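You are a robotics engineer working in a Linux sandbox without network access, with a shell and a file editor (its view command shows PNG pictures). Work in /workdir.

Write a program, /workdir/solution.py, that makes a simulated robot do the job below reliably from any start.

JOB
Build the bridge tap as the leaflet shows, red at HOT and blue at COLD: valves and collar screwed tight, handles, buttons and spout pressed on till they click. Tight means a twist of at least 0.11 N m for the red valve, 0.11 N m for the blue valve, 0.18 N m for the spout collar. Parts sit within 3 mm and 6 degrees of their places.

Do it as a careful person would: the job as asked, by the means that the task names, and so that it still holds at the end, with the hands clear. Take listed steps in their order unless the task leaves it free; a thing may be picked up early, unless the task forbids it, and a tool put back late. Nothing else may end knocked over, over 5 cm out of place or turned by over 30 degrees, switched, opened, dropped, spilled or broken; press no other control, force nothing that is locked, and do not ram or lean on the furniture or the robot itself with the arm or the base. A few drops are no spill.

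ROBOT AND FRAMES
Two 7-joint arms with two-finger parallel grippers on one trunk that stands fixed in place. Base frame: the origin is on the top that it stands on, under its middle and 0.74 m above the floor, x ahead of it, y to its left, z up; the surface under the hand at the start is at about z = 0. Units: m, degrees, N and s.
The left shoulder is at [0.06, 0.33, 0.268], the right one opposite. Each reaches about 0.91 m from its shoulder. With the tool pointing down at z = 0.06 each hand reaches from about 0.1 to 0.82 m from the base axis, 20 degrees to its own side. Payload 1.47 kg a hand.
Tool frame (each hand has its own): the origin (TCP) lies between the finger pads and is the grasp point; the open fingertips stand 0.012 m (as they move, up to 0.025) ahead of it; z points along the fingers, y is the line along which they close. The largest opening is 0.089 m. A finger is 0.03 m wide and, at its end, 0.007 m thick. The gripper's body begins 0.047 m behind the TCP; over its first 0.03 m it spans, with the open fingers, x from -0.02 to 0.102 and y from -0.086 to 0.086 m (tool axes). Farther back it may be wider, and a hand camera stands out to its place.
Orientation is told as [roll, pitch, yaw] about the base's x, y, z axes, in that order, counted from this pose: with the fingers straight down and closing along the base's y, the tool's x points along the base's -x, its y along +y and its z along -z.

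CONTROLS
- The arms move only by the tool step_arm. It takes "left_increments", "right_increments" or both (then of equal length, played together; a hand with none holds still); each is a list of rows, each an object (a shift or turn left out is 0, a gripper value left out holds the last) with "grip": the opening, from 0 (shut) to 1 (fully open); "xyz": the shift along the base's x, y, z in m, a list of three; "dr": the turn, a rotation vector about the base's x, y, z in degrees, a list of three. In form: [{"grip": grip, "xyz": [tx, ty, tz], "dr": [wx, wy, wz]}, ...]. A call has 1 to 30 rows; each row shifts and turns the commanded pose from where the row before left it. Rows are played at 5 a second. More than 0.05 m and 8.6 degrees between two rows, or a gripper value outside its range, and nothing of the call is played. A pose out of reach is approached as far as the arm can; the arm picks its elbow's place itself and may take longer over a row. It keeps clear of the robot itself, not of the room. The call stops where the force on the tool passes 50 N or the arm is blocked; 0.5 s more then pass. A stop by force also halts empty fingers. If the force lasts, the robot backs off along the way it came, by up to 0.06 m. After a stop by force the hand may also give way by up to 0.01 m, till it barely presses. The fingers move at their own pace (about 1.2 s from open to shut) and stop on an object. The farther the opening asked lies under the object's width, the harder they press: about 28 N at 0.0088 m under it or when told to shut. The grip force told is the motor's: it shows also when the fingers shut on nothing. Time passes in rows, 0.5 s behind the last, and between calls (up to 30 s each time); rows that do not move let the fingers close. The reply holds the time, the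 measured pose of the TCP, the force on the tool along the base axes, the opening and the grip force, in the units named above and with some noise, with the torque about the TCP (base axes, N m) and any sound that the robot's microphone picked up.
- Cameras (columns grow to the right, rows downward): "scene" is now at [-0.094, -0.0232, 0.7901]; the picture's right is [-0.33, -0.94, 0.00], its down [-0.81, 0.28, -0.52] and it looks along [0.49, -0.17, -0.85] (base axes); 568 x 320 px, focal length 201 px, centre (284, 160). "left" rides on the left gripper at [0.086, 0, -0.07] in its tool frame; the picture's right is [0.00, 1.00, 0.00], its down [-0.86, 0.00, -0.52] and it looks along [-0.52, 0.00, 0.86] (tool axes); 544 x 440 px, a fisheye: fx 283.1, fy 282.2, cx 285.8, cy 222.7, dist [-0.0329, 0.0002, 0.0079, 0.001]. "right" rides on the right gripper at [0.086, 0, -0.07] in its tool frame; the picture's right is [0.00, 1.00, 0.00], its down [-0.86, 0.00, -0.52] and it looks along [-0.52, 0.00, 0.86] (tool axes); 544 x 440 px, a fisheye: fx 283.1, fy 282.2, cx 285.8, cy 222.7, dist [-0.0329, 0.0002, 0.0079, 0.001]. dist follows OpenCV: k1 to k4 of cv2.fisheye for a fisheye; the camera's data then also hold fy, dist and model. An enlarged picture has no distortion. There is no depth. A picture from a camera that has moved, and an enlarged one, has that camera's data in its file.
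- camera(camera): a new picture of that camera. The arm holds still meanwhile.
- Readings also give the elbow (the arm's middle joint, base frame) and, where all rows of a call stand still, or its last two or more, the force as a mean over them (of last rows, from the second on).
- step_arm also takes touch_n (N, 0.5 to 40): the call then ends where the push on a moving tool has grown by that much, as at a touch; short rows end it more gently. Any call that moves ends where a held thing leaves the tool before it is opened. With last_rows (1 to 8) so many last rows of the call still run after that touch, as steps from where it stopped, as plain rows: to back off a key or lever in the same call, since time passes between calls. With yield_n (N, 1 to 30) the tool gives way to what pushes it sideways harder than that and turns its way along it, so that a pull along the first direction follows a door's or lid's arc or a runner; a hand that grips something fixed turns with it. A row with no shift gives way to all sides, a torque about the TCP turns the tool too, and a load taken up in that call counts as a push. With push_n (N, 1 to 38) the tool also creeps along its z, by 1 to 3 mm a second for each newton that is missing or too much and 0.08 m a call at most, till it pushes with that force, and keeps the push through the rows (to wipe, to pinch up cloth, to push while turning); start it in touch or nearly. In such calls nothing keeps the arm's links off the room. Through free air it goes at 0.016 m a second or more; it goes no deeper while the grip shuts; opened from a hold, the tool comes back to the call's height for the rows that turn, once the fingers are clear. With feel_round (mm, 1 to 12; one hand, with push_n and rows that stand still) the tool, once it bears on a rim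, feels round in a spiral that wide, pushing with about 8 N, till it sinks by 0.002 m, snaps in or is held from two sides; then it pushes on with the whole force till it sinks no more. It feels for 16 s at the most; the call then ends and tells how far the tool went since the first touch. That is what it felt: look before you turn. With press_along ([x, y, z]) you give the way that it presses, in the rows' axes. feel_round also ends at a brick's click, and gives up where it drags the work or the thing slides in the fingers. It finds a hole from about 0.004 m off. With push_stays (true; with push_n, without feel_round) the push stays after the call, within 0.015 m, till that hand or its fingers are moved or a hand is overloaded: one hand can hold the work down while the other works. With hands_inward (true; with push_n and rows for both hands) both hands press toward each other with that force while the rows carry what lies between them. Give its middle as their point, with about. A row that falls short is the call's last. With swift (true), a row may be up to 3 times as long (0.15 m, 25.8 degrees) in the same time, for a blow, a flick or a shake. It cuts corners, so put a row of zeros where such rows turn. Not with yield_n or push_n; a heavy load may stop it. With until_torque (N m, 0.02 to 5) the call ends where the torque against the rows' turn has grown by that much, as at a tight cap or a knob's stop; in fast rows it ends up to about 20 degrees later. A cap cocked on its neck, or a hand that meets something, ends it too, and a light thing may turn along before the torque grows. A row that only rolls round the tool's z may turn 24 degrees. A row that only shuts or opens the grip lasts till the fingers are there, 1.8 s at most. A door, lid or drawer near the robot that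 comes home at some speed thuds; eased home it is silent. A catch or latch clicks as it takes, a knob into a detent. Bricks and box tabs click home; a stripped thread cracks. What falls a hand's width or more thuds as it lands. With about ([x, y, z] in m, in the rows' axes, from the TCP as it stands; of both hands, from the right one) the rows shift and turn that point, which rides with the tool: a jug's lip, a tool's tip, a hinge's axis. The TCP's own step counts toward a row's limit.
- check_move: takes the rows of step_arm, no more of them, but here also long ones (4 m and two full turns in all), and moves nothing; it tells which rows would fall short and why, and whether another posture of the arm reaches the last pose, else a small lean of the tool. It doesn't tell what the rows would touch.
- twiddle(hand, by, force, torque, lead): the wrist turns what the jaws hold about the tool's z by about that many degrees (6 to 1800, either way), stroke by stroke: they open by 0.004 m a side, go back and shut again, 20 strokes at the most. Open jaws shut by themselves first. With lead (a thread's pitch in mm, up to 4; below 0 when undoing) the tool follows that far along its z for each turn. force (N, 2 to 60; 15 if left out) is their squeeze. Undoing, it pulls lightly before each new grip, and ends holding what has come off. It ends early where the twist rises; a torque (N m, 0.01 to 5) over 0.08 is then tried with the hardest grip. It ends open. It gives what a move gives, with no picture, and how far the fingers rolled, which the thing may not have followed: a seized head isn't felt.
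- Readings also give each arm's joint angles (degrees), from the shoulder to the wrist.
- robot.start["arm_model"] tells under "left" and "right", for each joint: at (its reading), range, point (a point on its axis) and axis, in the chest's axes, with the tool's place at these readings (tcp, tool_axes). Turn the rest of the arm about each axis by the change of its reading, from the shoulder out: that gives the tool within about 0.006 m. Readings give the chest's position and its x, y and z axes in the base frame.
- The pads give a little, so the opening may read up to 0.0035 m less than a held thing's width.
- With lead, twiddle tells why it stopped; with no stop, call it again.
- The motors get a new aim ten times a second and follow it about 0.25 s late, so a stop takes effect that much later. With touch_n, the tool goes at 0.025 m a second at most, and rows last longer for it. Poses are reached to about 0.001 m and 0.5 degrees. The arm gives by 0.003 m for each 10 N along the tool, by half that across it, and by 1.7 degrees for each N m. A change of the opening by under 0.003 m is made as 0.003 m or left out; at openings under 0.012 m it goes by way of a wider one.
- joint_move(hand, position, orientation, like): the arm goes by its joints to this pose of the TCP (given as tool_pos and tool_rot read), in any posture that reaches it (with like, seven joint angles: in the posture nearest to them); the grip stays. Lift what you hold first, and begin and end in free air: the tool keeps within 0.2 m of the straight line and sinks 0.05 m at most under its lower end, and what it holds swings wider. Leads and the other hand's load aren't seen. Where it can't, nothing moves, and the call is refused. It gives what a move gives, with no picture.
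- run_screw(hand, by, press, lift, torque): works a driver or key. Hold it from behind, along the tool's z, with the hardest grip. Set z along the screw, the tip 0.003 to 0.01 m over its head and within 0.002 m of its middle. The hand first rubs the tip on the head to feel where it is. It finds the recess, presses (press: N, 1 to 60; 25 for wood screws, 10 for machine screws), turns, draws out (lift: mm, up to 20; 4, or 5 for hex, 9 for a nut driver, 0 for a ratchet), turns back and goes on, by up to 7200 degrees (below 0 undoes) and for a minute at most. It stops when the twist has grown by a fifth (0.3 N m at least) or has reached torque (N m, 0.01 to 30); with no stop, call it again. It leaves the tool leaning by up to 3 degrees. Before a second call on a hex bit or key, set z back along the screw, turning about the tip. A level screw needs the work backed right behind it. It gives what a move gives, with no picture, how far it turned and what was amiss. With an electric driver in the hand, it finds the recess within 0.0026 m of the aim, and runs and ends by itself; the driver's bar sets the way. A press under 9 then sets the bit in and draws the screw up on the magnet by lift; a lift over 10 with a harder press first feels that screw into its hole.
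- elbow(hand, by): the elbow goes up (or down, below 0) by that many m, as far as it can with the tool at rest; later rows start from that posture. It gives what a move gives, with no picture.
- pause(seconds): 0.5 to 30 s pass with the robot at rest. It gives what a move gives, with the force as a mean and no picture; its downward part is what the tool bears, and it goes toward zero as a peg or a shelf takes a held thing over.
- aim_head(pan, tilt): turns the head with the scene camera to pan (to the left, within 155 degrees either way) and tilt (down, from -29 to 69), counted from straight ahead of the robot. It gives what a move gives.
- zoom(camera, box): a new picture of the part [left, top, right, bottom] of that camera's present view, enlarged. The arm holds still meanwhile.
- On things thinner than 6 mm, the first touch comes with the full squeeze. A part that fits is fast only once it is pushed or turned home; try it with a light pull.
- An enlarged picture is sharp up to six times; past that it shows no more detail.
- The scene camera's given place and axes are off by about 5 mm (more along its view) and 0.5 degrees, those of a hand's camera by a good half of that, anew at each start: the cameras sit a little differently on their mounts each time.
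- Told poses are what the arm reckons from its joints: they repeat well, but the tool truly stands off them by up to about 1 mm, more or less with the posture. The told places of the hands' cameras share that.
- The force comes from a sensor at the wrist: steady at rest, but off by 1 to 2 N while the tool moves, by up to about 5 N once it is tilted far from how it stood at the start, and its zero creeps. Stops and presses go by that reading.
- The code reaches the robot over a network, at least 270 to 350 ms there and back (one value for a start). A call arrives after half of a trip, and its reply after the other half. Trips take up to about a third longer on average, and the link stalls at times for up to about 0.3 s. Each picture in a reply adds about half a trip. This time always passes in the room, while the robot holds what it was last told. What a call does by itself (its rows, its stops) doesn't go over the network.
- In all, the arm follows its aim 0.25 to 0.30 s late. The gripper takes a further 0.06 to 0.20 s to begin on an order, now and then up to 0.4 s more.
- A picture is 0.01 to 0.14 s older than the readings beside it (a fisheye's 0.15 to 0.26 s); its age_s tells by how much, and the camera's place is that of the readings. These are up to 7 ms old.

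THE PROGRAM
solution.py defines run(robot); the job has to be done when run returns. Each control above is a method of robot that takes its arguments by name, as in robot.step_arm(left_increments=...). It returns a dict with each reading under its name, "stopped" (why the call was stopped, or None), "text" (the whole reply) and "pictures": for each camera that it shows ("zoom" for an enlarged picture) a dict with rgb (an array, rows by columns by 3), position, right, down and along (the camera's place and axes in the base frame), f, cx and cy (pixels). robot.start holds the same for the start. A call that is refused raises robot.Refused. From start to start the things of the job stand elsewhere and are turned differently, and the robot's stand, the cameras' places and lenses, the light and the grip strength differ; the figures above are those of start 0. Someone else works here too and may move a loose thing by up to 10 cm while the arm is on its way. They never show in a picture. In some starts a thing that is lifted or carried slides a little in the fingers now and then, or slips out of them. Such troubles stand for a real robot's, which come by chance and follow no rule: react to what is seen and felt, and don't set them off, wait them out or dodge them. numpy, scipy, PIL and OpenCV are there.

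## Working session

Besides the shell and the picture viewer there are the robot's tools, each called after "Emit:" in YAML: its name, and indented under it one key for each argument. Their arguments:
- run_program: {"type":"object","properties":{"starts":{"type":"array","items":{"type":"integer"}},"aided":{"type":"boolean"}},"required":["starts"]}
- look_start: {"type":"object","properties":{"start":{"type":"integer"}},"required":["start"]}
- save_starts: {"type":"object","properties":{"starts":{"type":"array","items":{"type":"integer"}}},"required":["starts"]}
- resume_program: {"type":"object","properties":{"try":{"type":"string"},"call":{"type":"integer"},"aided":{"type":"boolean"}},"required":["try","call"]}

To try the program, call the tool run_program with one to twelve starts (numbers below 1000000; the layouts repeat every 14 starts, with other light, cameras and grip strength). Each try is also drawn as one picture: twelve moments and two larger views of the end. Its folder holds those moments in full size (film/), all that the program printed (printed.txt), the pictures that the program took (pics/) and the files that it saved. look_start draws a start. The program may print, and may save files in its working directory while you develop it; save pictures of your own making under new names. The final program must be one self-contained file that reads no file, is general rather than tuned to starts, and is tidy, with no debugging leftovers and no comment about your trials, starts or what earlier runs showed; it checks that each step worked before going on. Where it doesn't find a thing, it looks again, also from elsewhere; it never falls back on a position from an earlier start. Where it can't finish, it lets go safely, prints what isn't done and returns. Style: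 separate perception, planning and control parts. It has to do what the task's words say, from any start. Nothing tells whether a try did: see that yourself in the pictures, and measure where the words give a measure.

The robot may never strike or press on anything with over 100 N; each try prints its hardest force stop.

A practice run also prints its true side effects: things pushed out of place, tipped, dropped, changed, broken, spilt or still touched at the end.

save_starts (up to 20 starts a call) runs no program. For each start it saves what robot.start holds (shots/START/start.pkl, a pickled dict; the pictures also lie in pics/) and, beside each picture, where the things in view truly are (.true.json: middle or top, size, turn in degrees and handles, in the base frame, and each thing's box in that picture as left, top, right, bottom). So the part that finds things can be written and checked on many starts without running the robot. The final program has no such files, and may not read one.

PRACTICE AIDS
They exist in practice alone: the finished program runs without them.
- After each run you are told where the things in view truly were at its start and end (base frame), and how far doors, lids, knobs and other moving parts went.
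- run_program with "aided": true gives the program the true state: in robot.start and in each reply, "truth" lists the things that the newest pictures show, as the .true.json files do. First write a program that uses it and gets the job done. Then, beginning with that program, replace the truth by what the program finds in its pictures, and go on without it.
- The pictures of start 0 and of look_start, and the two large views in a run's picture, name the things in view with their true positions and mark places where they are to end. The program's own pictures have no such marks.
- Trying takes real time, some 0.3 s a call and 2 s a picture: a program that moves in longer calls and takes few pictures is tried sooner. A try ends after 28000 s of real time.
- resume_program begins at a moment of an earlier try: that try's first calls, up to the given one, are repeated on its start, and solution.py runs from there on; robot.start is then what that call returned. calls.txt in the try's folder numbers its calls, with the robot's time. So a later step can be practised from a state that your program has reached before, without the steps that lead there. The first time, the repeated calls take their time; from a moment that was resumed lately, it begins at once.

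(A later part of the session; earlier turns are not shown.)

```bash
cd /workdir && cp -r src src_ctx8 && wc -l src/* && cat mk.sh && cat src/a_head.py src/b_parts.py
```

```text
   281 src/a_head.py
   228 src/b_parts.py
    50 src/b_room.py
   272 src/c_vision.py
    37 src/d_table.py
   253 src/d_zfind.py
   203 src/d_zworld.py
   201 src/e_arm.py
   132 src/f_plan.py
   169 src/g_grasp.py
    47 src/g_look.py
   222 src/h_control.py
   133 src/i_crew.py
   396 src/j_job.py
  2624 total
#!/bin/bash
cd /workdir; cat src/*.py "$@" > solution.py; python3 -m pyflakes solution.py 2>/dev/null | grep -v "redefinition of unused '_'"; python3 -c "compile(open('solution.py').read(),'s','exec')"
"""Builds the bridge tap: valves, shrouds, handles, buttons, bush, collar, spout.

The file has five parts: geometry, perception, planning, control and the job.
Lengths are in metres unless a name says otherwise; poses are 4 x 4 matrices.
"""
import collections
import contextlib
import functools
import itertools
import warnings
from dataclasses import dataclass

import cv2
import numpy as np
from scipy.sparse.csgraph import dijkstra
from scipy.spatial import ConvexHull
from scipy.spatial.distance import cdist
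from scipy.spatial.transform import Rotation

MM = 0.001
UP = np.array([0.0, 0.0, 1.0])
TOOL_DOWN = np.diag([-1.0, 1.0, -1.0])
HANDS = ("left", "right")
COLOURS = ("table", "copper", "wood", "brass", "red", "blue", "white", "paper", "dark")


class Trouble(Exception):
    """A step did not work; the text says why."""


class Refusal(Trouble):
    """The robot would not do a move."""


# ======================================================================
# GEOMETRY
# ======================================================================

def unit(v):
    v = np.asarray(v, float)
    return v / np.maximum(np.linalg.norm(v, axis=-1, keepdims=True), 1e-12)


def pose(position=(0, 0, 0), axes=None):
    T = np.eye(4)
    T[:3, 3] = position
    if axes is not None:
        T[:3, :3] = axes
    return T


def spin(axis, degrees):
    """The rotation matrix of a turn about an axis."""
    return Rotation.from_rotvec(unit(axis) * np.radians(degrees)).as_matrix()


def turned(axis, degrees):
    return pose(axes=spin(axis, degrees))


def inverse(T):
    return pose(-T[:3, :3].T @ T[:3, 3], T[:3, :3].T)


def apply(T, points):
    """Points carried by one pose, or by each of many."""
    if T.ndim == 3:
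        return points @ T[:, :3, :3].transpose(0, 2, 1) + T[:, None, :3, 3]
    return np.asarray(points, float) @ T[:3, :3].T + T[:3, 3]


def shifted(T, shift):
    return pose(T[:3, 3] + shift, T[:3, :3])


def raised(T, height):
    return shifted(T, UP * height)


def nudged(T, step):
    """T shifted by step[:3] and turned about its own origin by the rotation vector step[3:]; or by many steps."""
    moved = np.tile(T, step.shape[:-1] + (1, 1))
    moved[..., :3, :3] = Rotation.from_rotvec(step[..., 3:]).as_matrix() @ T[:3, :3]
    moved[..., :3, 3] += step[..., :3]
    return moved


def difference(goal, T):
    """The step with which nudged takes T to goal."""
    turn = Rotation.from_matrix(goal[:3, :3] @ T[:3, :3].T).as_rotvec()
    return np.r_[goal[:3, 3] - T[:3, 3], turn]


def axes_from(z, x):
    """Right-handed axes with this z and with x as near to the given one as can be."""
    z = unit(z)
    y = unit(np.cross(z, x))
    return np.column_stack([np.cross(y, z), y, z])


def level(degrees):
    """The level direction with this compass angle."""
    return np.array([np.cos(np.radians(degrees)), np.sin(np.radians(degrees)), 0.0])


def heading(v):
    return np.degrees(np.arctan2(v[1], v[0]))


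def angle(a, b):
    return np.degrees(np.arccos(np.clip(unit(a) @ unit(b), -1, 1)))


def wrap(degrees, period=360.0):
    return (degrees + period / 2) % period - period / 2


def apart(a, b):
    """The level distance between two points."""
    return float(np.hypot(a[0] - b[0], a[1] - b[1]))


class Lathe:
    """A body turned about z. Profiles are (radius, height) pairs in mm, from the foot up.

    A smooth one runs on into its neighbours and has no rims.
    """

    def __init__(self, outer, bore=None, sides=48, place=None, colour="copper", smooth=False):
        self.outer = np.array(outer, float) * MM
        solid = [(0, outer[0][1]), (0, outer[-1][1])]
        self.bore = np.array(bore or solid, float) * MM
        self.sides, self.colour, self.smooth = sides, colour, smooth
        self.place = np.eye(4) if place is None else place

    def rings(self, profile):
        a = np.arange(self.sides) * 2 * np.pi / self.sides
        return np.array([np.c_[r * np.cos(a), r * np.sin(a), np.full(self.sides, z)] for r, z in profile])

    def edges(self):
        """Both ends of each edge and the normals of the two faces that meet there."""
        profile = np.vstack([self.outer, self.bore[::-1]])
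        rings = self.rings(profile)
        above, beside = np.roll(rings, -1, 0), np.roll(rings, -1, 1)
        faces = unit(np.cross(np.roll(above, -1, 1) - rings, above - beside))
        round_ = profile[:, 0] > 0
        steep = (np.abs(np.roll(profile[:, 1], -1) - profile[:, 1]) > 1e-5) & round_
        hoops = [a[round_ & (not self.smooth)].reshape(-1, 3) for a in (rings, beside, faces, np.roll(faces, 1, 0))]
        seams = [a[steep].reshape(-1, 3) for a in (rings, above, faces, np.roll(faces, 1, 1))]
        return [np.vstack(pair) for pair in zip(hoops, seams)]

    def holds(self, p, skin):
        r = np.hypot(p[..., 0], p[..., 1])
        z = p[..., 2]
        inner = np.interp(z, self.bore[:, 1], self.bore[:, 0])
        return ((z > self.outer[0, 1] + skin) & (z < self.outer[-1, 1] - skin)
                & (r < np.interp(z, self.outer[:, 1], self.outer[:, 0]) - skin)
                & ((r > inner + skin) | (inner == 0)))

    def hides(self, points, eye):
        """Which points this piece hides from an eye; all in the piece's own frame."""
        low, high = self.outer[[0, -1], 1]
        rays, towards = unit(eye - points), UP * (low + high) / 2 - points
        nearest = (towards * rays).sum(1)
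        inside = self.outer[:, 0].max() ** 2 + (high - low) ** 2 / 4 - (towards ** 2).sum(1) + nearest ** 2
        half = np.sqrt(np.maximum(inside, 0))
        first, last = np.maximum(nearest - half, 0.0005), np.minimum(nearest + half, np.linalg.norm(eye - points, axis=1))
        met = last > first
        depth = first[met, None] + (last - first)[met, None] * np.linspace(0, 1, 28) ** 1.5
        met[met] = self.holds(points[met, None] + rays[met, None] * depth[..., None], 0.0003).any(1)
        return met

    def lumps(self):
        """Point sets whose convex hulls make up the body."""
        rings = self.rings(self.outer)[:, ::max(1, self.sides // 24)]
        return [rings[i:i + 2].reshape(-1, 3) for i in range(len(rings) - 1)]

    def block(self):
        """The pose, half sizes and corner radius of a rounded box around the body."""
        low, high = self.outer[[0, -1], 1]
        return self.place @ pose(UP * (low + high) / 2), (0, 0, (high - low) / 2), self.outer[:, 0].max()


class Prism:
    """A convex outline (anticlockwise, mm) drawn out along z between two heights."""

    def __init__(self, outline, low, high, place=None, colour="wood"):
        self.outline = np.array(outline, float) * MM
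        self.low, self.high = min(low, high) * MM, max(low, high) * MM
        side = unit(np.roll(self.outline, -1, 0) - self.outline)
        self.normals = np.c_[side[:, 1], -side[:, 0], np.zeros(len(side))]
        self.faces = np.vstack([self.normals, UP, -UP])
        self.bounds = np.r_[(self.outline * self.normals[:, :2]).sum(1), self.high, -self.low]
        self.place = np.eye(4) if place is None else place
        self.colour = colour

    def ring(self, z):
        return np.c_[self.outline, np.full(len(self.outline), z)]

    def edges(self):
        foot, top, up = self.ring(self.low), self.ring(self.high), np.tile(UP, (len(self.outline), 1))
        return [np.vstack(column) for column in zip(
            (foot, np.roll(foot, -1, 0), self.normals, -up), (top, np.roll(top, -1, 0), self.normals, up),
            (foot, top, self.normals, np.roll(self.normals, 1, 0)))]

    def holds(self, p, skin):
        return (p @ self.faces.T < self.bounds - skin).all(-1)

    def hides(self, points, eye):
        rate = (eye - points) @ self.faces.T + 1e-12
        share = (self.bounds - 0.0003 - points @ self.faces.T) / rate
        return np.where(rate < 0, share, 0).max(1, initial=0) < np.where(rate > 0, share, 1).min(1, initial=1)

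    def lumps(self):
        return [np.vstack([self.ring(self.low), self.ring(self.high)])]

    def block(self):
        low, high = np.r_[self.outline.min(0), self.low], np.r_[self.outline.max(0), self.high]
        return self.place @ pose((low + high) / 2), (high - low) / 2, 0.0


def rectangle(x0, x1, y0, y1, corner=0.0):
    """The outline of a rectangle, with rounded corners if a radius is given."""
    centres = ((x1 - corner, y1 - corner), (x0 + corner, y1 - corner),
               (x0 + corner, y0 + corner), (x1 - corner, y0 + corner))
    return [(x, y) + corner * level(90 * k + a)[:2]
            for k, (x, y) in enumerate(centres) for a in ((0, 30, 60, 90) if corner else (0,))]


class Shape:
    """A rigid thing made of pieces, with sample points along all of its edges."""

    def __init__(self, pieces, spacing=0.0015):
        self.pieces = pieces
        rows = []
        for piece in pieces:
            start, end, left, right = piece.edges()
            count = np.maximum(1, (np.linalg.norm(end - start, axis=1) / spacing + 0.13).astype(int))
            edge = np.repeat(np.arange(len(count)), count)
            along = np.concatenate([(np.arange(n) + 0.5) / n for n in count])[:, None]
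            axes = piece.place[:3, :3].T
            rows.append((apply(piece.place, start[edge] * (1 - along) + end[edge] * along),
                         unit(end - start)[edge] @ axes, left[edge] @ axes, right[edge] @ axes))
        self.points, self.tangents, self.left, self.right = (np.concatenate(column) for column in zip(*rows))
        self.sharp = (self.left * self.right).sum(1) < np.cos(np.radians(38))
        self.lumps = [(apply(p.place, lump), p.colour) for p in pieces for lump in p.lumps()]
        self.colours = sorted({piece.colour for piece in pieces})
        self.blocks = [piece.block() for piece in pieces]
        self.cloud = np.vstack([lump for lump, _ in self.lumps])
        self.middle = (self.cloud.min(0) + self.cloud.max(0)) / 2
        self.radius = np.linalg.norm(self.cloud - self.middle, axis=1).max()

    def skin(self):
        """Points spread over the surface, their normals and colours, and the area that each stands for."""
        hulls = [(ConvexHull(lump, qhull_options="QJ"), colour) for lump, colour in self.lumps]
        corners = np.vstack([hull.points[hull.simplices] for hull, _ in hulls])
        normals = np.vstack([hull.equations[:, :3] for hull, _ in hulls])
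        colours = np.concatenate([np.full(len(hull.simplices), COLOURS.index(c)) for hull, c in hulls])
        areas = np.linalg.norm(np.cross(corners[:, 1] - corners[:, 0], corners[:, 2] - corners[:, 0]), axis=1) / 2
        face = np.searchsorted(np.cumsum(areas), (np.arange(8000) + 0.5) / 8000 * areas.sum())
        points = np.einsum("nk,nki->ni", np.random.default_rng(0).dirichlet((1, 1, 1), len(face)), corners[face])
        true = np.flatnonzero(self.holds(points - 0.0005 * normals[face], 0)
                              & ~self.holds(points + 0.0005 * normals[face], 0))
        kept = true[np.linspace(0, len(true) - 1, 840).astype(int)]
        return points[kept], normals[face[kept]], colours[face[kept]], areas.sum() * len(true) / 8000 / len(kept)

    def holds(self, points, skin):
        """Which points are inside by more than skin."""
        return np.any([piece.holds(apply(inverse(piece.place), points), skin) for piece in self.pieces], axis=0)

    def hides(self, points, eye):
        """Which points this shape hides from an eye; all in the shape's own frame."""
        hidden = np.zeros(len(points), bool)
        near = np.linalg.norm(np.cross(self.middle - points, unit(eye - points)), axis=1) < self.radius
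        for piece in self.pieces if near.any() else ():
            into, rest = inverse(piece.place), near & ~hidden
            hidden[rest] = piece.hides(apply(into, points[rest]), apply(into, eye))
        return hidden


def fingertip(gap):
    """How far the fingertips stand ahead of the TCP at an opening."""
    return float(np.sqrt(0.055 ** 2 - (gap / 2 - 0.009) ** 2) - 0.0302)


@functools.lru_cache(maxsize=64)
def fingers_shape(gap):
    """The ends of both fingers at an opening, in the tool frame."""
    half, tip, flat = gap / 2 / MM, fingertip(gap) / MM, turned((1, 0, 0), 90)
    layers = ((rectangle(-14.73, 14.73, tip - 38.5, tip - 1.15, 2.8), 0, 2),
              (rectangle(-16.1, 16.1, tip - 40, tip, 3.9), 2, 6.9),
              (rectangle(-8, 8, tip - 38, tip - 11.5), 6.9, 13.9))
    return Shape([Prism(face, side * (half + inner), side * (half + outer), flat, "dark")
                  for side in (-1, 1) for face, inner, outer in layers], 0.001)


def valve_shape(colour):
    return Shape([Lathe([(7.6, 0), (8.9, 1.4), (8.9, 20)], colour=colour),
                  Lathe([(13.88, 20), (13.88, 30.3)], sides=6, colour="brass"),
                  Lathe([(9.4, 30.3), (9.4, 42)], colour=colour),
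                  Lathe([(4, 42), (4, 65), (3, 66)], sides=24, colour="brass")])


def handle_shape():
    ball = [(5.65 * np.cos(a), 24.2 + 5.65 * np.sin(a)) for a in np.radians([-35, -10, 10, 30, 50, 70, 89])]
    arms = [Lathe([(3.6, 9), (3.6, 20)] + ball, sides=24,
                  place=turned(UP, 90 * k) @ pose((0, 0, 0.012), spin((0, 1, 0), 90))) for k in range(4)]
    return Shape([Lathe([(10, 0), (10, 22)], [(6.3, 0), (4.5, 1.8), (4.5, 11), (0, 11), (0, 16), (6.3, 16), (6.3, 20.75), (7.6, 22)])] + arms)


def button_shape(colour):
    return Shape([Lathe([(5.5, 0), (5.5, 5.6)], colour=colour),
                  Lathe([(9.5, 5.6), (9.5, 13.6), (8.2, 15.5)], colour=colour)])


def shroud_shape():
    return Shape([Lathe([(19.6, 0), (19.6, 3), (18.5, 5.5), (18.5, 20.8), (16.9, 26), (14, 29.5), (9, 31)],
                        [(4.7, 0), (4.7, 31)])])


def bush_shape():
    return Shape([Lathe([(12.6, 0), (12.6, 15.5), (15, 15.5), (15, 25)], [(9.3, 0), (9.3, 23.8), (10.5, 25)],
                        colour="white")])


def collar_shape():
    return Shape([Lathe([(20.9, 0), (20.9, 25.3)], [(16.5, 0), (16.5, 19.5), (9.55, 19.5), (9.55, 23.6), (11.2, 25.3)])])


def tube(points, radius):
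    """A bent pipe along points given in mm."""
    points = np.array(points, float)
    return [Lathe([(radius, 0), (radius, np.linalg.norm(b - a))], sides=24, smooth=True,
                  place=pose(a * MM, axes_from(b - a, (0, 1, 0)))) for a, b in zip(points, points[1:])]


def spout_shape():
    bow = [(50 - 50 * np.cos(a), 0, 105.5 + 50 * np.sin(a)) for a in np.radians(np.arange(0, 181, 15))]
    return Shape([Lathe([(6.8, 0), (8.7, 2.6), (8.7, 30)], colour="brass"), Lathe([(13.4, 30), (13.4, 34), (11, 46)])]
                 + tube([(0, 0, 46)] + bow + [(100, 0, 92.5)], 10.95)
                 + [Lathe([(11.8, 78.5), (11.8, 92.5)], place=pose((0.1, 0, 0)))], 0.002)


def tap_shape():
    pieces = [Prism(rectangle(-50, 50, -145, 145), 0, 29.5),
              Lathe([(10.5, 76), (19, 84), (19, 117.4)], [(0, 76), (0, 100), (13, 100), (13, 117.4)]),
              Lathe([(16, 117.4), (16, 129.6)], [(13, 117.4), (13, 128.7), (14.4, 129.6)], colour="brass")]
    for side in (-1, 1):
        foot = pose((0, side * 0.09, 0))
        pieces += [Lathe([(26, 29.5), (26, 31.5), (12.8, 40.5), (12.8, 76)], place=foot),
                   Lathe([(12.8, 76), (20, 84), (20, 115)],
                         [(0, 76), (0, 92), (9.55, 92), (9.55, 113.25), (11.15, 115)], place=foot),
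                   Prism(rectangle(-48, -30, -21, 21), 29.4, 29.6, foot, "paper"),
                   Lathe([(10, 18), (10, 72)], sides=24, place=pose((0, 0, 0.094), spin((1, 0, 0), 90 * side)))]
    return Shape(pieces, 0.002)


def leaflet_shape():
    front = pose((-0.0965, 0, 0), spin((0, 1, 0), 29.7))
    return Shape([Prism(rectangle(0, 2, -210, 210), 0, 304, front, "paper"),
                  Prism(rectangle(-95, 97, -210, 210), 0, 2, colour="paper")], 0.005)


def mast_shape():
    """The robot's own camera mast, in the base frame."""
    lean = pose((-0.005, 0, 0.115), spin((0, 1, 0), -9.8))
    return Shape([Lathe([(54, 0), (54, 70)], colour="dark"), Lathe([(33, 70), (33, 95)], colour="dark"),
                  Prism(rectangle(-118, 71, -33, 33), 93, 119, colour="dark"),
                  Lathe([(23, 0), (23, 600)], place=lean, colour="dark"),
                  Lathe([(80, 590), (80, 740)], place=lean, colour="dark")], 0.02)


def stretch(*corners):
    """Points 1 mm apart along a line through corners given as (x, z) in mm."""
    corners = np.array([(x, 0, z) for x, z in corners], float)
    return np.vstack([np.linspace(a, b, round(np.linalg.norm(b - a)), endpoint=False)
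                      for a, b in zip(corners, corners[1:])] + [corners[-1]]) * MM


@dataclass(frozen=True, eq=False)
class Hold:
    """Where the fingers may take a part.

    The pads close on a line and must cover so many of its points; their opening is then between
    least and width. They close along the y of one of the frames, or square to the part's axis if there are none.
    A firm hold lets the part be pressed home in the fingers.
    """
    least: float
    width: float
    line: np.ndarray
    cover: int
    frames: tuple = ()
    firm: bool = True

    def fits(self, gap):
        """Whether fingers that have shut to this opening hold the part as they should."""
        return self.least - 0.004 < gap < self.width + 0.0025


def about_axis(*turns):
    return tuple(spin(UP, turn) for turn in turns)


@dataclass(eq=False)
class Kind:
    """A sort of thing.

    period is the turn about its axis after which it looks the same (0 if it is round), rests are
    the pairs of tilt (about y) and roll (about its axis) in which it is set out, and falls those
    in which it may lie after a fall. bed is the block that it may stand in; a block's hole is
    where the foot of such a part is.
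    """
    name: str
    shape: Shape
    period: float
    holds: tuple = ()
    rests: tuple = ((0, 0),)
    falls: tuple = ()
    count: int = 1
    bed: object = None
    hole: tuple = None


@dataclass(eq=False)
class Thing:
    """A thing at a pose; trust tells how well it was seen there, and is above 1 if beyond doubt."""
    kind: Kind
    place: np.ndarray
    trust: float = 0.0

    @property
    def screen(self):
        return self.kind.shape, self.place

    @property
    def middle(self):
        return apply(self.place, self.kind.shape.middle)


@dataclass(eq=False)
class Seat:
    """Where a part goes on the tap: side is 1 at HOT, -1 at COLD and 0 between them.

    The heights are those of the part's foot when it is just clear of its seat, when the fingers take
    it no lower, when it rests loosely and when it is home. A screwed part has a pitch and the twist
    that makes it tight.
    """
    kind: Kind
    side: int
    mouth: float
    carried: float
    rest: float
    home: float
    clicks: bool = False
    pitch: float = 0.0
    tight: float = 0.0

    @property
    def name(self):
        return self.kind.name + ("", " at HOT", " at COLD")[self.side]


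MAST = mast_shape()
TAP = Kind("tap", tap_shape(), 180)
LEAFLET = Kind("leaflet", leaflet_shape(), 360)
VALVE_BLOCK = Kind("valve block", Shape([Prism(rectangle(-55, 55, -25, 25), 0, 20)], 0.003), 180,
                   hole=(0.028, 0, 0.008))
SPOUT_BLOCK = Kind("spout block", Shape([Prism(rectangle(-60, 60, -35, 35), 0, 40)], 0.003), 180,
                   hole=(0.031, 0, 0.01))
BY_HEXAGON = Hold(0.024, 0.0278, stretch((0, 20.5), (0, 29.5)), 6, about_axis(*range(0, 360, 15)))
BY_THREAD = Hold(0.0178, 0.0178, stretch((0, 2), (0, 19)), 6)
BY_ENDS = Hold(0.064, 0.067, np.outer((0, 0.066), UP), 2,
               tuple(spin(UP, 30 + turn) @ spin((1, 0, 0), 90 + skew + flip)
                     for turn in (0, 60, 120) for skew in (0, -7, 7, -14, 14, -21, 21) for flip in (0, 180)))
BY_HEAD = Hold(0.019, 0.019, stretch((0, 8), (0, 14)), 4, firm=False)
BY_BALLS = Hold(0.044, 0.0455, stretch((0, 11), (0, 13)), 3, about_axis(45, 135, 225, 315))
BY_PIPE = Hold(0.022, 0.022, stretch((0, 45), (0, 110), (3.8, 129), (14.6, 145.4), (31, 156)), 20,
               about_axis(0, 90, 180, 270))
RED_VALVE, BLUE_VALVE = (Kind(f"{colour} valve", valve_shape(colour), 60, (BY_HEXAGON, BY_ENDS, BY_THREAD),
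                              rests=((0, 0), (90, 30)), bed=VALVE_BLOCK) for colour in ("red", "blue"))
RED_BUTTON, BLUE_BUTTON = (Kind(f"{colour} index button", button_shape(colour), 0, (BY_HEAD,),
                                falls=((90, 0), (180, 0))) for colour in ("red", "blue"))
SHROUD = Kind("valve shroud", shroud_shape(), 0, (Hold(0.037, 0.0375, stretch((0, 7), (0, 21)), 9),),
              falls=((93, 0), (180, 0)), count=2)
HANDLE = Kind("cross handle", handle_shape(), 90, (BY_BALLS,), falls=((180, 0),), count=2)
BUSH = Kind("nylon bush", bush_shape(), 0, (Hold(0.03, 0.03, stretch((0, 16), (0, 25)), 6),),
            falls=((81, 0), (180, 0)))
COLLAR = Kind("spout collar", collar_shape(), 0, (Hold(0.0412, 0.0418, stretch((0, 1), (0, 25)), 12),),
              falls=((90, 0), (180, 0)))
SPOUT = Kind("swan neck spout", spout_shape(), 360, (BY_PIPE,), falls=((90, 90), (90, -90)), bed=SPOUT_BLOCK)
BLOCKS = (SPOUT_BLOCK, VALVE_BLOCK)
PARTS = (SPOUT, RED_VALVE, BLUE_VALVE, HANDLE, COLLAR, SHROUD, BUSH, RED_BUTTON, BLUE_BUTTON)
PILLAR_SPACING = 0.09

# The steps of the leaflet, in its order.
SEATS = (Seat(RED_VALVE, 1, 0.115, 0.108, 0.101, 0.095, pitch=0.002, tight=0.11),
         Seat(BLUE_VALVE, -1, 0.115, 0.108, 0.101, 0.095, pitch=0.002, tight=0.11),
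         Seat(SHROUD, 1, 0.161, 0.116, 0.115, 0.115),
         Seat(SHROUD, -1, 0.161, 0.116, 0.115, 0.115),
         Seat(HANDLE, 1, 0.161, 0.151, 0.151, 0.1498, clicks=True),
         Seat(HANDLE, -1, 0.161, 0.151, 0.151, 0.1498, clicks=True),
         Seat(RED_BUTTON, 1, 0.172, 0.1685, 0.1682, 0.167, clicks=True),
         Seat(BLUE_BUTTON, -1, 0.172, 0.1685, 0.1682, 0.167, clicks=True),
         Seat(BUSH, 0, 0.1296, 0.119, 0.114, 0.114),
         Seat(COLLAR, 0, 0.139, 0.1245, 0.1245, 0.12, pitch=0.0015, tight=0.18),
         Seat(SPOUT, 0, 0.1453, 0.1165, 0.1165, 0.1155, clicks=True))
```

```bash
cd /workdir && cat src/j_job.py
```

```text
# ======================================================================
# THE JOB
# ======================================================================

ATTEMPTS = 7
PLAY, LEAST_PLAY = 0.012, 0.007
CLEAR = 0.035
# Where a part is aimed, one try after another: mm off its seat along the line of sight and across it.
AIMS = ((0, 0), (0, 0), (-1.4, 0), (1.4, 0), (0, 1.2), (0, -1.2))


def matched(kind, T, model):
    """The pose model, turned about its axis as near to T as the look of a thing of this kind allows."""
    off = heading((model[:3, :3].T @ T[:3, :3])[:, 0])
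    return model @ turned(UP, off - wrap(off, kind.period) if kind.period > 60 else off)


def from_above(T, height, gap):
    """The tool pointing down the axis of a thing at T, with its fingertips at a height above the foot."""
    return T @ pose(UP * (height + fingertip(gap)), TOOL_DOWN)


class Fitter:
    """Puts the parts on the tap.

    fast holds the seats whose parts have clicked or are tight, screwed how far each part was turned,
    and setbacks what has come of each way to fetch a part, so that another is tried.
    """

    def __init__(self, crew):
        self.crew, self.world, self.hands = crew, crew.world, crew.hands
        self.fast, self.screwed, self.setbacks = set(), collections.Counter(), collections.Counter()

    def install(self, seat):
        """Does one step of the leaflet, and tries again where something goes wrong."""
        for attempt in range(ATTEMPTS):
            try:
                if attempt:
                    self.review(seat)
                if seat not in self.world.mounted:
                    self.bring(seat, attempt)
                if seat.pitch and seat not in self.fast:
                    self.screw(seat)
                if seat.clicks and seat not in self.fast:
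                    self.press(seat)
                return
            except Trouble as trouble:
                last = trouble
                self.recover()
        raise last

    # ---- Fetching ----

    def bring(self, seat, attempt):
        """Fetches a part and sets it on its seat; one that cannot go there at once is first put down elsewhere."""
        seen = None
        for _ in range(7):
            thing = seen or self.crew.locate(seat.kind, attempt)
            hand, transfer, direct = self.choose(thing, seat)
            self.setbacks[seat, hand, direct] += 0.7
            self.crew.send(hand, transfer.posture, transfer.gap)
            seen = self.found_again(hand, thing)
            if seen is None or not self.as_planned(hand, seen, thing, transfer):
                continue
            self.pick(hand, seen, transfer)
            seen = None
            if direct:
                return self.insert(hand, seat, transfer)
            self.put_down(hand, transfer.goals, transfer.gap)
            self.setbacks.update({(seat, either, False): 2 for either in self.hands})
        raise Trouble(f"the {seat.kind.name} could not be picked up")

    def spots(self, avoid):
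        world, feet = self.world, np.array([np.zeros(3)] + [hand.arm.shoulder * (1, 1, 0) for hand in self.hands])
        obstacles = Obstacles(blocks_of(world.things) + [(pose(foot), (0, 0, 0.3), 0.13) for foot in feet])
        return free_spots(world.table, obstacles, world.tap.place[:3, 3], feet, avoid * (1, 1, 0))

    def goals(self, seat):
        return alike(seat.kind, self.world.seat_pose(seat, seat.carried - OVERSHOOT))

    def transfers(self, thing, holds, goal_sets, rise, fine):
        """The ways in which the hands can take a thing to the first set of goals that is within their reach."""
        for goals in goal_sets:
            found = []
            for hand, hold in itertools.product(self.hands, holds):
                gap = hold.width + (LEAST_PLAY if fine else PLAY)
                spaces = self.crew.space(hand, gap), self.crew.space(hand, gap, None, finger_cover(hold.least), thing)
                found.append((hand, plan_transfer(*spaces, hand.joints, thing, hold, goals, rise, fine)))
            if any(transfer.hold for _, transfer in found):
                return found
        return []

    def choose(self, thing, seat):
        """The hand and the transfer for a thing, and whether it takes it to its seat or to a free spot."""
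        kind, best, least = thing.kind, None, np.inf
        for fine, direct in itertools.product((False, True), (True, False)):
            extra = {hand: 1.5 * fine + 2.2 * (not direct) + self.setbacks[seat, hand, direct] for hand in self.hands}
            if least < min(extra.values()) + 1.3:
                continue
            if direct:
                found = self.transfers(thing, kind.holds[:1], [self.goals(seat)], seat.mouth + CLEAR - seat.carried, fine)
            else:
                found = self.transfers(thing, kind.holds, put_downs(kind, self.spots(thing.middle)), HOVER, fine)
            for hand, transfer in found:
                if transfer.cost + extra[hand] < least:
                    best, least = (hand, transfer, direct), transfer.cost + extra[hand]
        if best is None:
            raise Trouble(f"the {kind.name} cannot be reached")
        return best

    def found_again(self, hand, thing):
        """A thing as the hand above it sees it, or None."""
        view = hand.look(thing.middle, max(0.07, thing.kind.shape.radius))
        found = [seen for seen in self.world.update(view) if seen.kind is thing.kind]
        seen = min(found, key=lambda seen: apart(seen.middle, thing.middle), default=None)
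        if seen is None or apart(seen.middle, thing.middle) > (0.05 if seen.trust > 1 else 0.012):
            self.crew.wonder_about(thing.middle)
            return None
        return seen

    def as_planned(self, hand, seen, thing, transfer):
        """Whether a thing that is seen anew can still be taken as was planned."""
        if np.linalg.norm(seen.middle - thing.middle) > 0.012 or angle(seen.place[:3, 2], thing.place[:3, 2]) > 15:
            return False
        seen.place = matched(seen.kind, thing.place, seen.place)
        return self.crew.space(hand, transfer.gap).hand_clearance((seen.place @ transfer.grasp)[None])[0] > -0.0012

    def pick(self, hand, thing, transfer):
        """Takes a thing up."""
        tool, hold = thing.place @ transfer.grasp, transfer.hold
        hand.glide(backed(tool))
        hand.creep(tool)
        hand.grip(0)
        if not hold.fits(hand.gap):
            hand.grip(transfer.gap)
            raise Trouble(f"the {thing.kind.name} did not come between the fingers as it should")
        self.world.forget(thing)
        place = inverse(hand.tool) @ thing.place
        place[1, 3] -= apply(place, hold.line.mean(0))[1] if hold is not BY_PIPE else apply(place, hold.line[0])[1]
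        hand.load = Thing(thing.kind, place)
        way = thing.place[:3, 2] if thing.place[2, 2] > 0.8 else UP
        hand.glide(shifted(hand.target, way * HOVER), 0.012)
        self.look_at_load(hand)

    def look_at_load(self, hand, view=None):
        """Finds how a part sits in the fingers now."""
        held = hand.held
        view = view or hand.look(apply(held.place, UP * 0.02) if held.kind is SPOUT else held.middle, 0.045)
        tool = view.screens[0][1]
        thing, share = in_fingers(view, Thing(held.kind, tool @ hand.load.place), tool)
        if share > 0.4:
            hand.load = Thing(held.kind, inverse(tool) @ thing.place)

    # ---- Setting down ----

    def carry(self, hand, goals, rise, gap):
        """Takes a held part to above one of the goals, and gives that goal."""
        space = self.crew.space(hand, gap, load=finger_cover(hand.gap))
        for grace in (0, 0.002, 0.004):
            goal, posture, _ = plan_placing(space, hand.joints, inverse(hand.load.place), goals + pose(UP * grace) - pose(), rise)
            if goal is not None:
                self.crew.send(hand, posture)
                return goal
        raise Trouble(f"the {hand.load.kind.name} cannot be set down as it is held")

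    def release(self, hand, gap):
        """Opens the fingers and withdraws them; gives the thing as it was let go."""
        hand.relieve()
        thing, hand.load = hand.held, None
        hand.grip(gap)
        hand.creep(backed(hand.target, 0.025))
        hand.glide(backed(hand.target, 0.025))
        return thing

    def put_down(self, hand, goals, gap):
        goal = self.carry(hand, goals, HOVER, gap)
        self.look_at_load(hand)
        tool = goal @ inverse(hand.load.place)
        hand.glide(raised(tool, 0.02))
        hand.glide(raised(tool, -0.002), 0.003, touch_n=3)
        thing = self.release(hand, gap)
        self.world.loose.append(Thing(thing.kind, thing.place, 1.0))
        if thing.place[2, 2] < 0.95:
            self.world.fallen.add(thing.kind)

    def aim(self, hand, seat, offset):
        """Lines a held part up just above its seat, or an offset from there; gives how much higher the seat seems."""
        for _ in range(4):
            mouth = self.world.seat_pose(seat, seat.mouth)[:3, 3]
            view = hand.look((hand.held.place[:3, 3] + mouth) / 2 + UP * 0.006, 0.055)
            self.look_at_load(hand, view)
            rise, share = self.world.align(view, seat, [hand.held.screen])
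            if share <= 0.4:
                raise Trouble("the tap was not made out")
            goal = matched(seat.kind, hand.held.place, self.world.seat_pose(seat, seat.mouth + rise + 0.012))
            goal = shifted(goal, spin(UP, heading(mouth - view.eye)) @ np.r_[offset, 0] * MM)
            step = difference(goal, hand.held.place)
            hand.glide(goal @ inverse(hand.load.place), 0.01)
            if np.linalg.norm(step[:3]) < 0.003 and np.linalg.norm(step[3:]) < np.radians(3):
                break
        return rise

    def insert(self, hand, seat, transfer):
        """Sets a held part on its seat, and presses it home if it clicks and is held firmly enough."""
        self.carry(hand, transfer.goals, seat.mouth + CLEAR - seat.carried, transfer.gap)
        hand.creep(raised(hand.target, -0.012))
        for offset in AIMS:
            rise = self.aim(hand, seat, offset)
            zero, height = hand.force, hand.target[2, 3]
            if hand.lower(hand.held.place[2, 3] - rise - seat.carried):
                break
            hand.relieve()
            hand.glide(raised(hand.target, height - hand.target[2, 3]), 0.005)
        else:
            raise Trouble(f"the {seat.name} did not go in")
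        if seat.clicks and transfer.hold.firm and hand.press(zero):
            self.fast.add(seat)
        self.release(hand, transfer.gap)
        self.check(hand, seat)

    # ---- Checking ----

    def see(self, hand, seat):
        """The part on a seat as a hand sees it from where it is, or None.

        A part that sits right counts as mounted from then on.
        """
        world = self.world
        height = seat.home if seat in self.fast else max(seat.home, seat.rest - self.screwed[seat] / 360 * seat.pitch)
        world.mounted.pop(seat, None)
        place = world.seat_pose(seat, height)
        view = hand.look(apply(place, UP * 0.015), 0.06)
        rise, _ = world.align(view, seat, [(seat.kind.shape, place)])
        thing = world.on_seat(view, seat, rise) or (Thing(seat.kind, place) if seat in self.fast else None)
        if thing and seat.home - 0.003 < thing.place[2, 3] < height + 0.003 and angle(thing.place[:3, 2], UP) < 6:
            world.mounted[seat] = Thing(seat.kind, matched(seat.kind, thing.place, world.seat_pose(seat, height)))
        return thing

    def check(self, hand, seat):
        """Makes sure that a part sits right."""
        thing = self.see(hand, seat)
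        if seat not in self.world.mounted:
            raise Trouble(f"the {seat.name} " + ("does not sit right" if thing else "is not on its seat"))

    def visit(self, seat, tools, gap):
        """Takes the hand that does it best to above one of these tool poses; gives it and the pose."""
        plans = [(hand, *self.crew.space(hand, gap).postures([[raised(T, HOVER), T] for T in tools], hand.joints))
                 for hand in self.hands]
        hand, postures, costs = min(plans, key=lambda plan: plan[2].min())
        if not np.isfinite(costs).any():
            raise Trouble(f"the place of the {seat.name} cannot be reached")
        self.crew.send(hand, postures[costs.argmin()], gap)
        return hand, tools[costs.argmin()]

    def review(self, seat):
        """After trouble: looks at a seat anew, and lifts a part that is askew there and sets it in again."""
        place, first = self.world.seat_pose(seat, seat.mouth), self.crew.rng.uniform(0, 360)
        top = seat.kind.shape.cloud[:, 2].max()
        tools = [from_above(place @ turned(UP, first + turn), top + 0.005, 0) for turn in (0, 120, 240)]
        thing = self.see(self.visit(seat, tools, 0.05)[0], seat)
        if seat in self.world.mounted:
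            return
        if thing is None:
            self.screwed[seat] = 0
            self.world.fallen.add(seat.kind)
        elif seat in self.fast or self.screwed[seat] > 180:
            self.world.mounted[seat] = thing
        else:
            self.world.loose.append(Thing(seat.kind, thing.place, 1.0))
            thing = self.world.loose[-1]
            try:
                hand, transfer, direct = self.choose(thing, seat)
                self.crew.send(hand, transfer.posture, transfer.gap)
                self.pick(hand, thing, transfer)
            finally:
                self.world.forget(thing)
            if direct:
                self.insert(hand, seat, transfer)
            else:
                self.put_down(hand, transfer.goals, transfer.gap)

    # ---- Fastening ----

    def screw(self, seat):
        """Screws a part tight, stroke by stroke."""
        hold, gap = seat.kind.holds[0], seat.kind.holds[0].width + 0.009
        height, step = (0.0225, 60) if seat.kind.period else (0.01, 20)

        def grips():
            place = self.world.mounted[seat].place
            return np.array([from_above(place @ turned(UP, turn), height, hold.least) for turn in range(0, 360, step)])

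        plans = [(hand, *plan_strokes(self.crew.space(hand, gap), hand.joints, grips())) for hand in self.hands]
        hand, _, posture, stroke = min(plans, key=lambda plan: plan[1])
        if posture is None:
            raise Trouble(f"the {seat.name} cannot be reached for turning")
        self.crew.send(hand, posture, gap)
        self.check(hand, seat)
        options = grips()
        grip = options[(options[:, :3, 0] @ hand.tool[:3, 0]).argmax()]
        if not seat.kind.period:
            grip = pose(grip[:3, 3], axes_from(-UP, hand.tool[:3, 0]))
        hand.glide(raised(grip, 0.035))
        hand.creep(grip)
        while seat not in self.fast:
            went = self.stroke(hand, seat, stroke)
            hand.grip(gap)
            if seat not in self.fast:
                hand.turn(-went, 0, 24)
        hand.glide(raised(hand.target, HOVER), 0.01)
        self.check(hand, seat)

    def stroke(self, hand, seat, stroke):
        """Grips a part and turns it through a stroke or till it is tight: briskly at first, by feel near the end."""
        zero, went = hand.reading("moment")[2], 0.0
        thread, before = (seat.rest - seat.home) / seat.pitch * 360, self.screwed[seat]
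        if before > thread + 400:
            self.screwed[seat] = 0
            raise Trouble(f"the {seat.name} does not get tight")
        hand.grip(0)
        if not seat.kind.holds[0].fits(hand.gap):
            raise Trouble(f"the {seat.name} was not gripped as it should be")
        twist, easy = 0.0, 4
        while went < stroke - 2.5 and seat not in self.fast:
            free = min(stroke, thread - 60 - before) - went
            if free > 15 and easy >= 4:
                went, easy = went + hand.turn(free, seat.pitch, 20, until_torque=0.1), 0
            else:
                step = 5 if twist < 0.05 else 3 if twist < seat.tight else 1.2
                went += hand.turn(min(stroke - went, step), seat.pitch, 20)
                twist = hand.reading("moment")[2] - zero
                easy = easy + 1 if twist < 0.05 else 0
            self.screwed[seat] = before + went
            if twist > 2.4 * seat.tight:
                self.fast.add(seat)
        return went

    def press(self, seat):
        """Presses a part home with the shut fingertips."""
        thing = self.world.mounted[seat]
        top = thing.kind.shape.cloud[:, 2].max()
        at = thing.place @ pose((0.05 if seat.kind is SPOUT else 0, 0, 0))
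        hand, tool = self.visit(seat, [from_above(at @ turned(UP, turn), top + 0.003, 0) for turn in range(0, 360, 30)], 0)
        self.check(hand, seat)
        tool, zero = shifted(tool, self.world.mounted[seat].place[:3, 3] - thing.place[:3, 3]), hand.force
        hand.glide(raised(tool, 0.005))
        hand.glide(raised(tool, -0.008), 0.003, touch_n=4)
        if hand.press(zero):
            self.fast.add(seat)
        hand.glide(raised(tool, HOVER))
        self.check(hand, seat)
        if seat not in self.fast:
            raise Trouble(f"the {seat.name} did not click")

    # ---- Getting out of trouble ----

    def recover(self):
        """Gets the hands free and clear of things, and sets down what they still hold."""
        for hand in self.hands:
            for _ in range(3):
                with contextlib.suppress(Trouble):
                    self.free(hand)
                    break

    def free(self, hand):
        load, hand.load = hand.load, None
        hand.play([{}] * 5)
        if load and hand.empty:
            self.world.fallen.add(load.kind)
            self.crew.wonder_about(hand.tool[:3, 3])
        elif load:
            hand.load = load
        elif hand.reading("grasp_force") > 5 and not hand.empty:
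            hand.grip(hand.gap + LEAST_PLAY)
        if self.crew.space(hand, hand.gap).hand_clearance(hand.tool[None])[0] < 0.02:
            hand.glide(raised(hand.tool, HOVER) if hand.load else backed(hand.tool), 0.005, touch_n=15)
        if hand.load:
            self.look_at_load(hand)
            goals = np.vstack(list(put_downs(load.kind, self.spots(np.zeros(3))))[:2])
            self.put_down(hand, goals, hand.gap + PLAY)


def run(robot):
    todo, fitter = list(SEATS), None
    try:
        fitter = Fitter(Crew(robot))
        fitter.crew.survey()
        while todo:
            fitter.install(todo[0])
            todo.pop(0)
        print("The tap is built.")
    except Trouble as trouble:
        print(f"Stopped because {trouble}. Not done: {', '.join(seat.name for seat in todo)}.")
    for hand in fitter.hands if fitter else ():
        with contextlib.suppress(Trouble):
            fitter.crew.park(hand)
```

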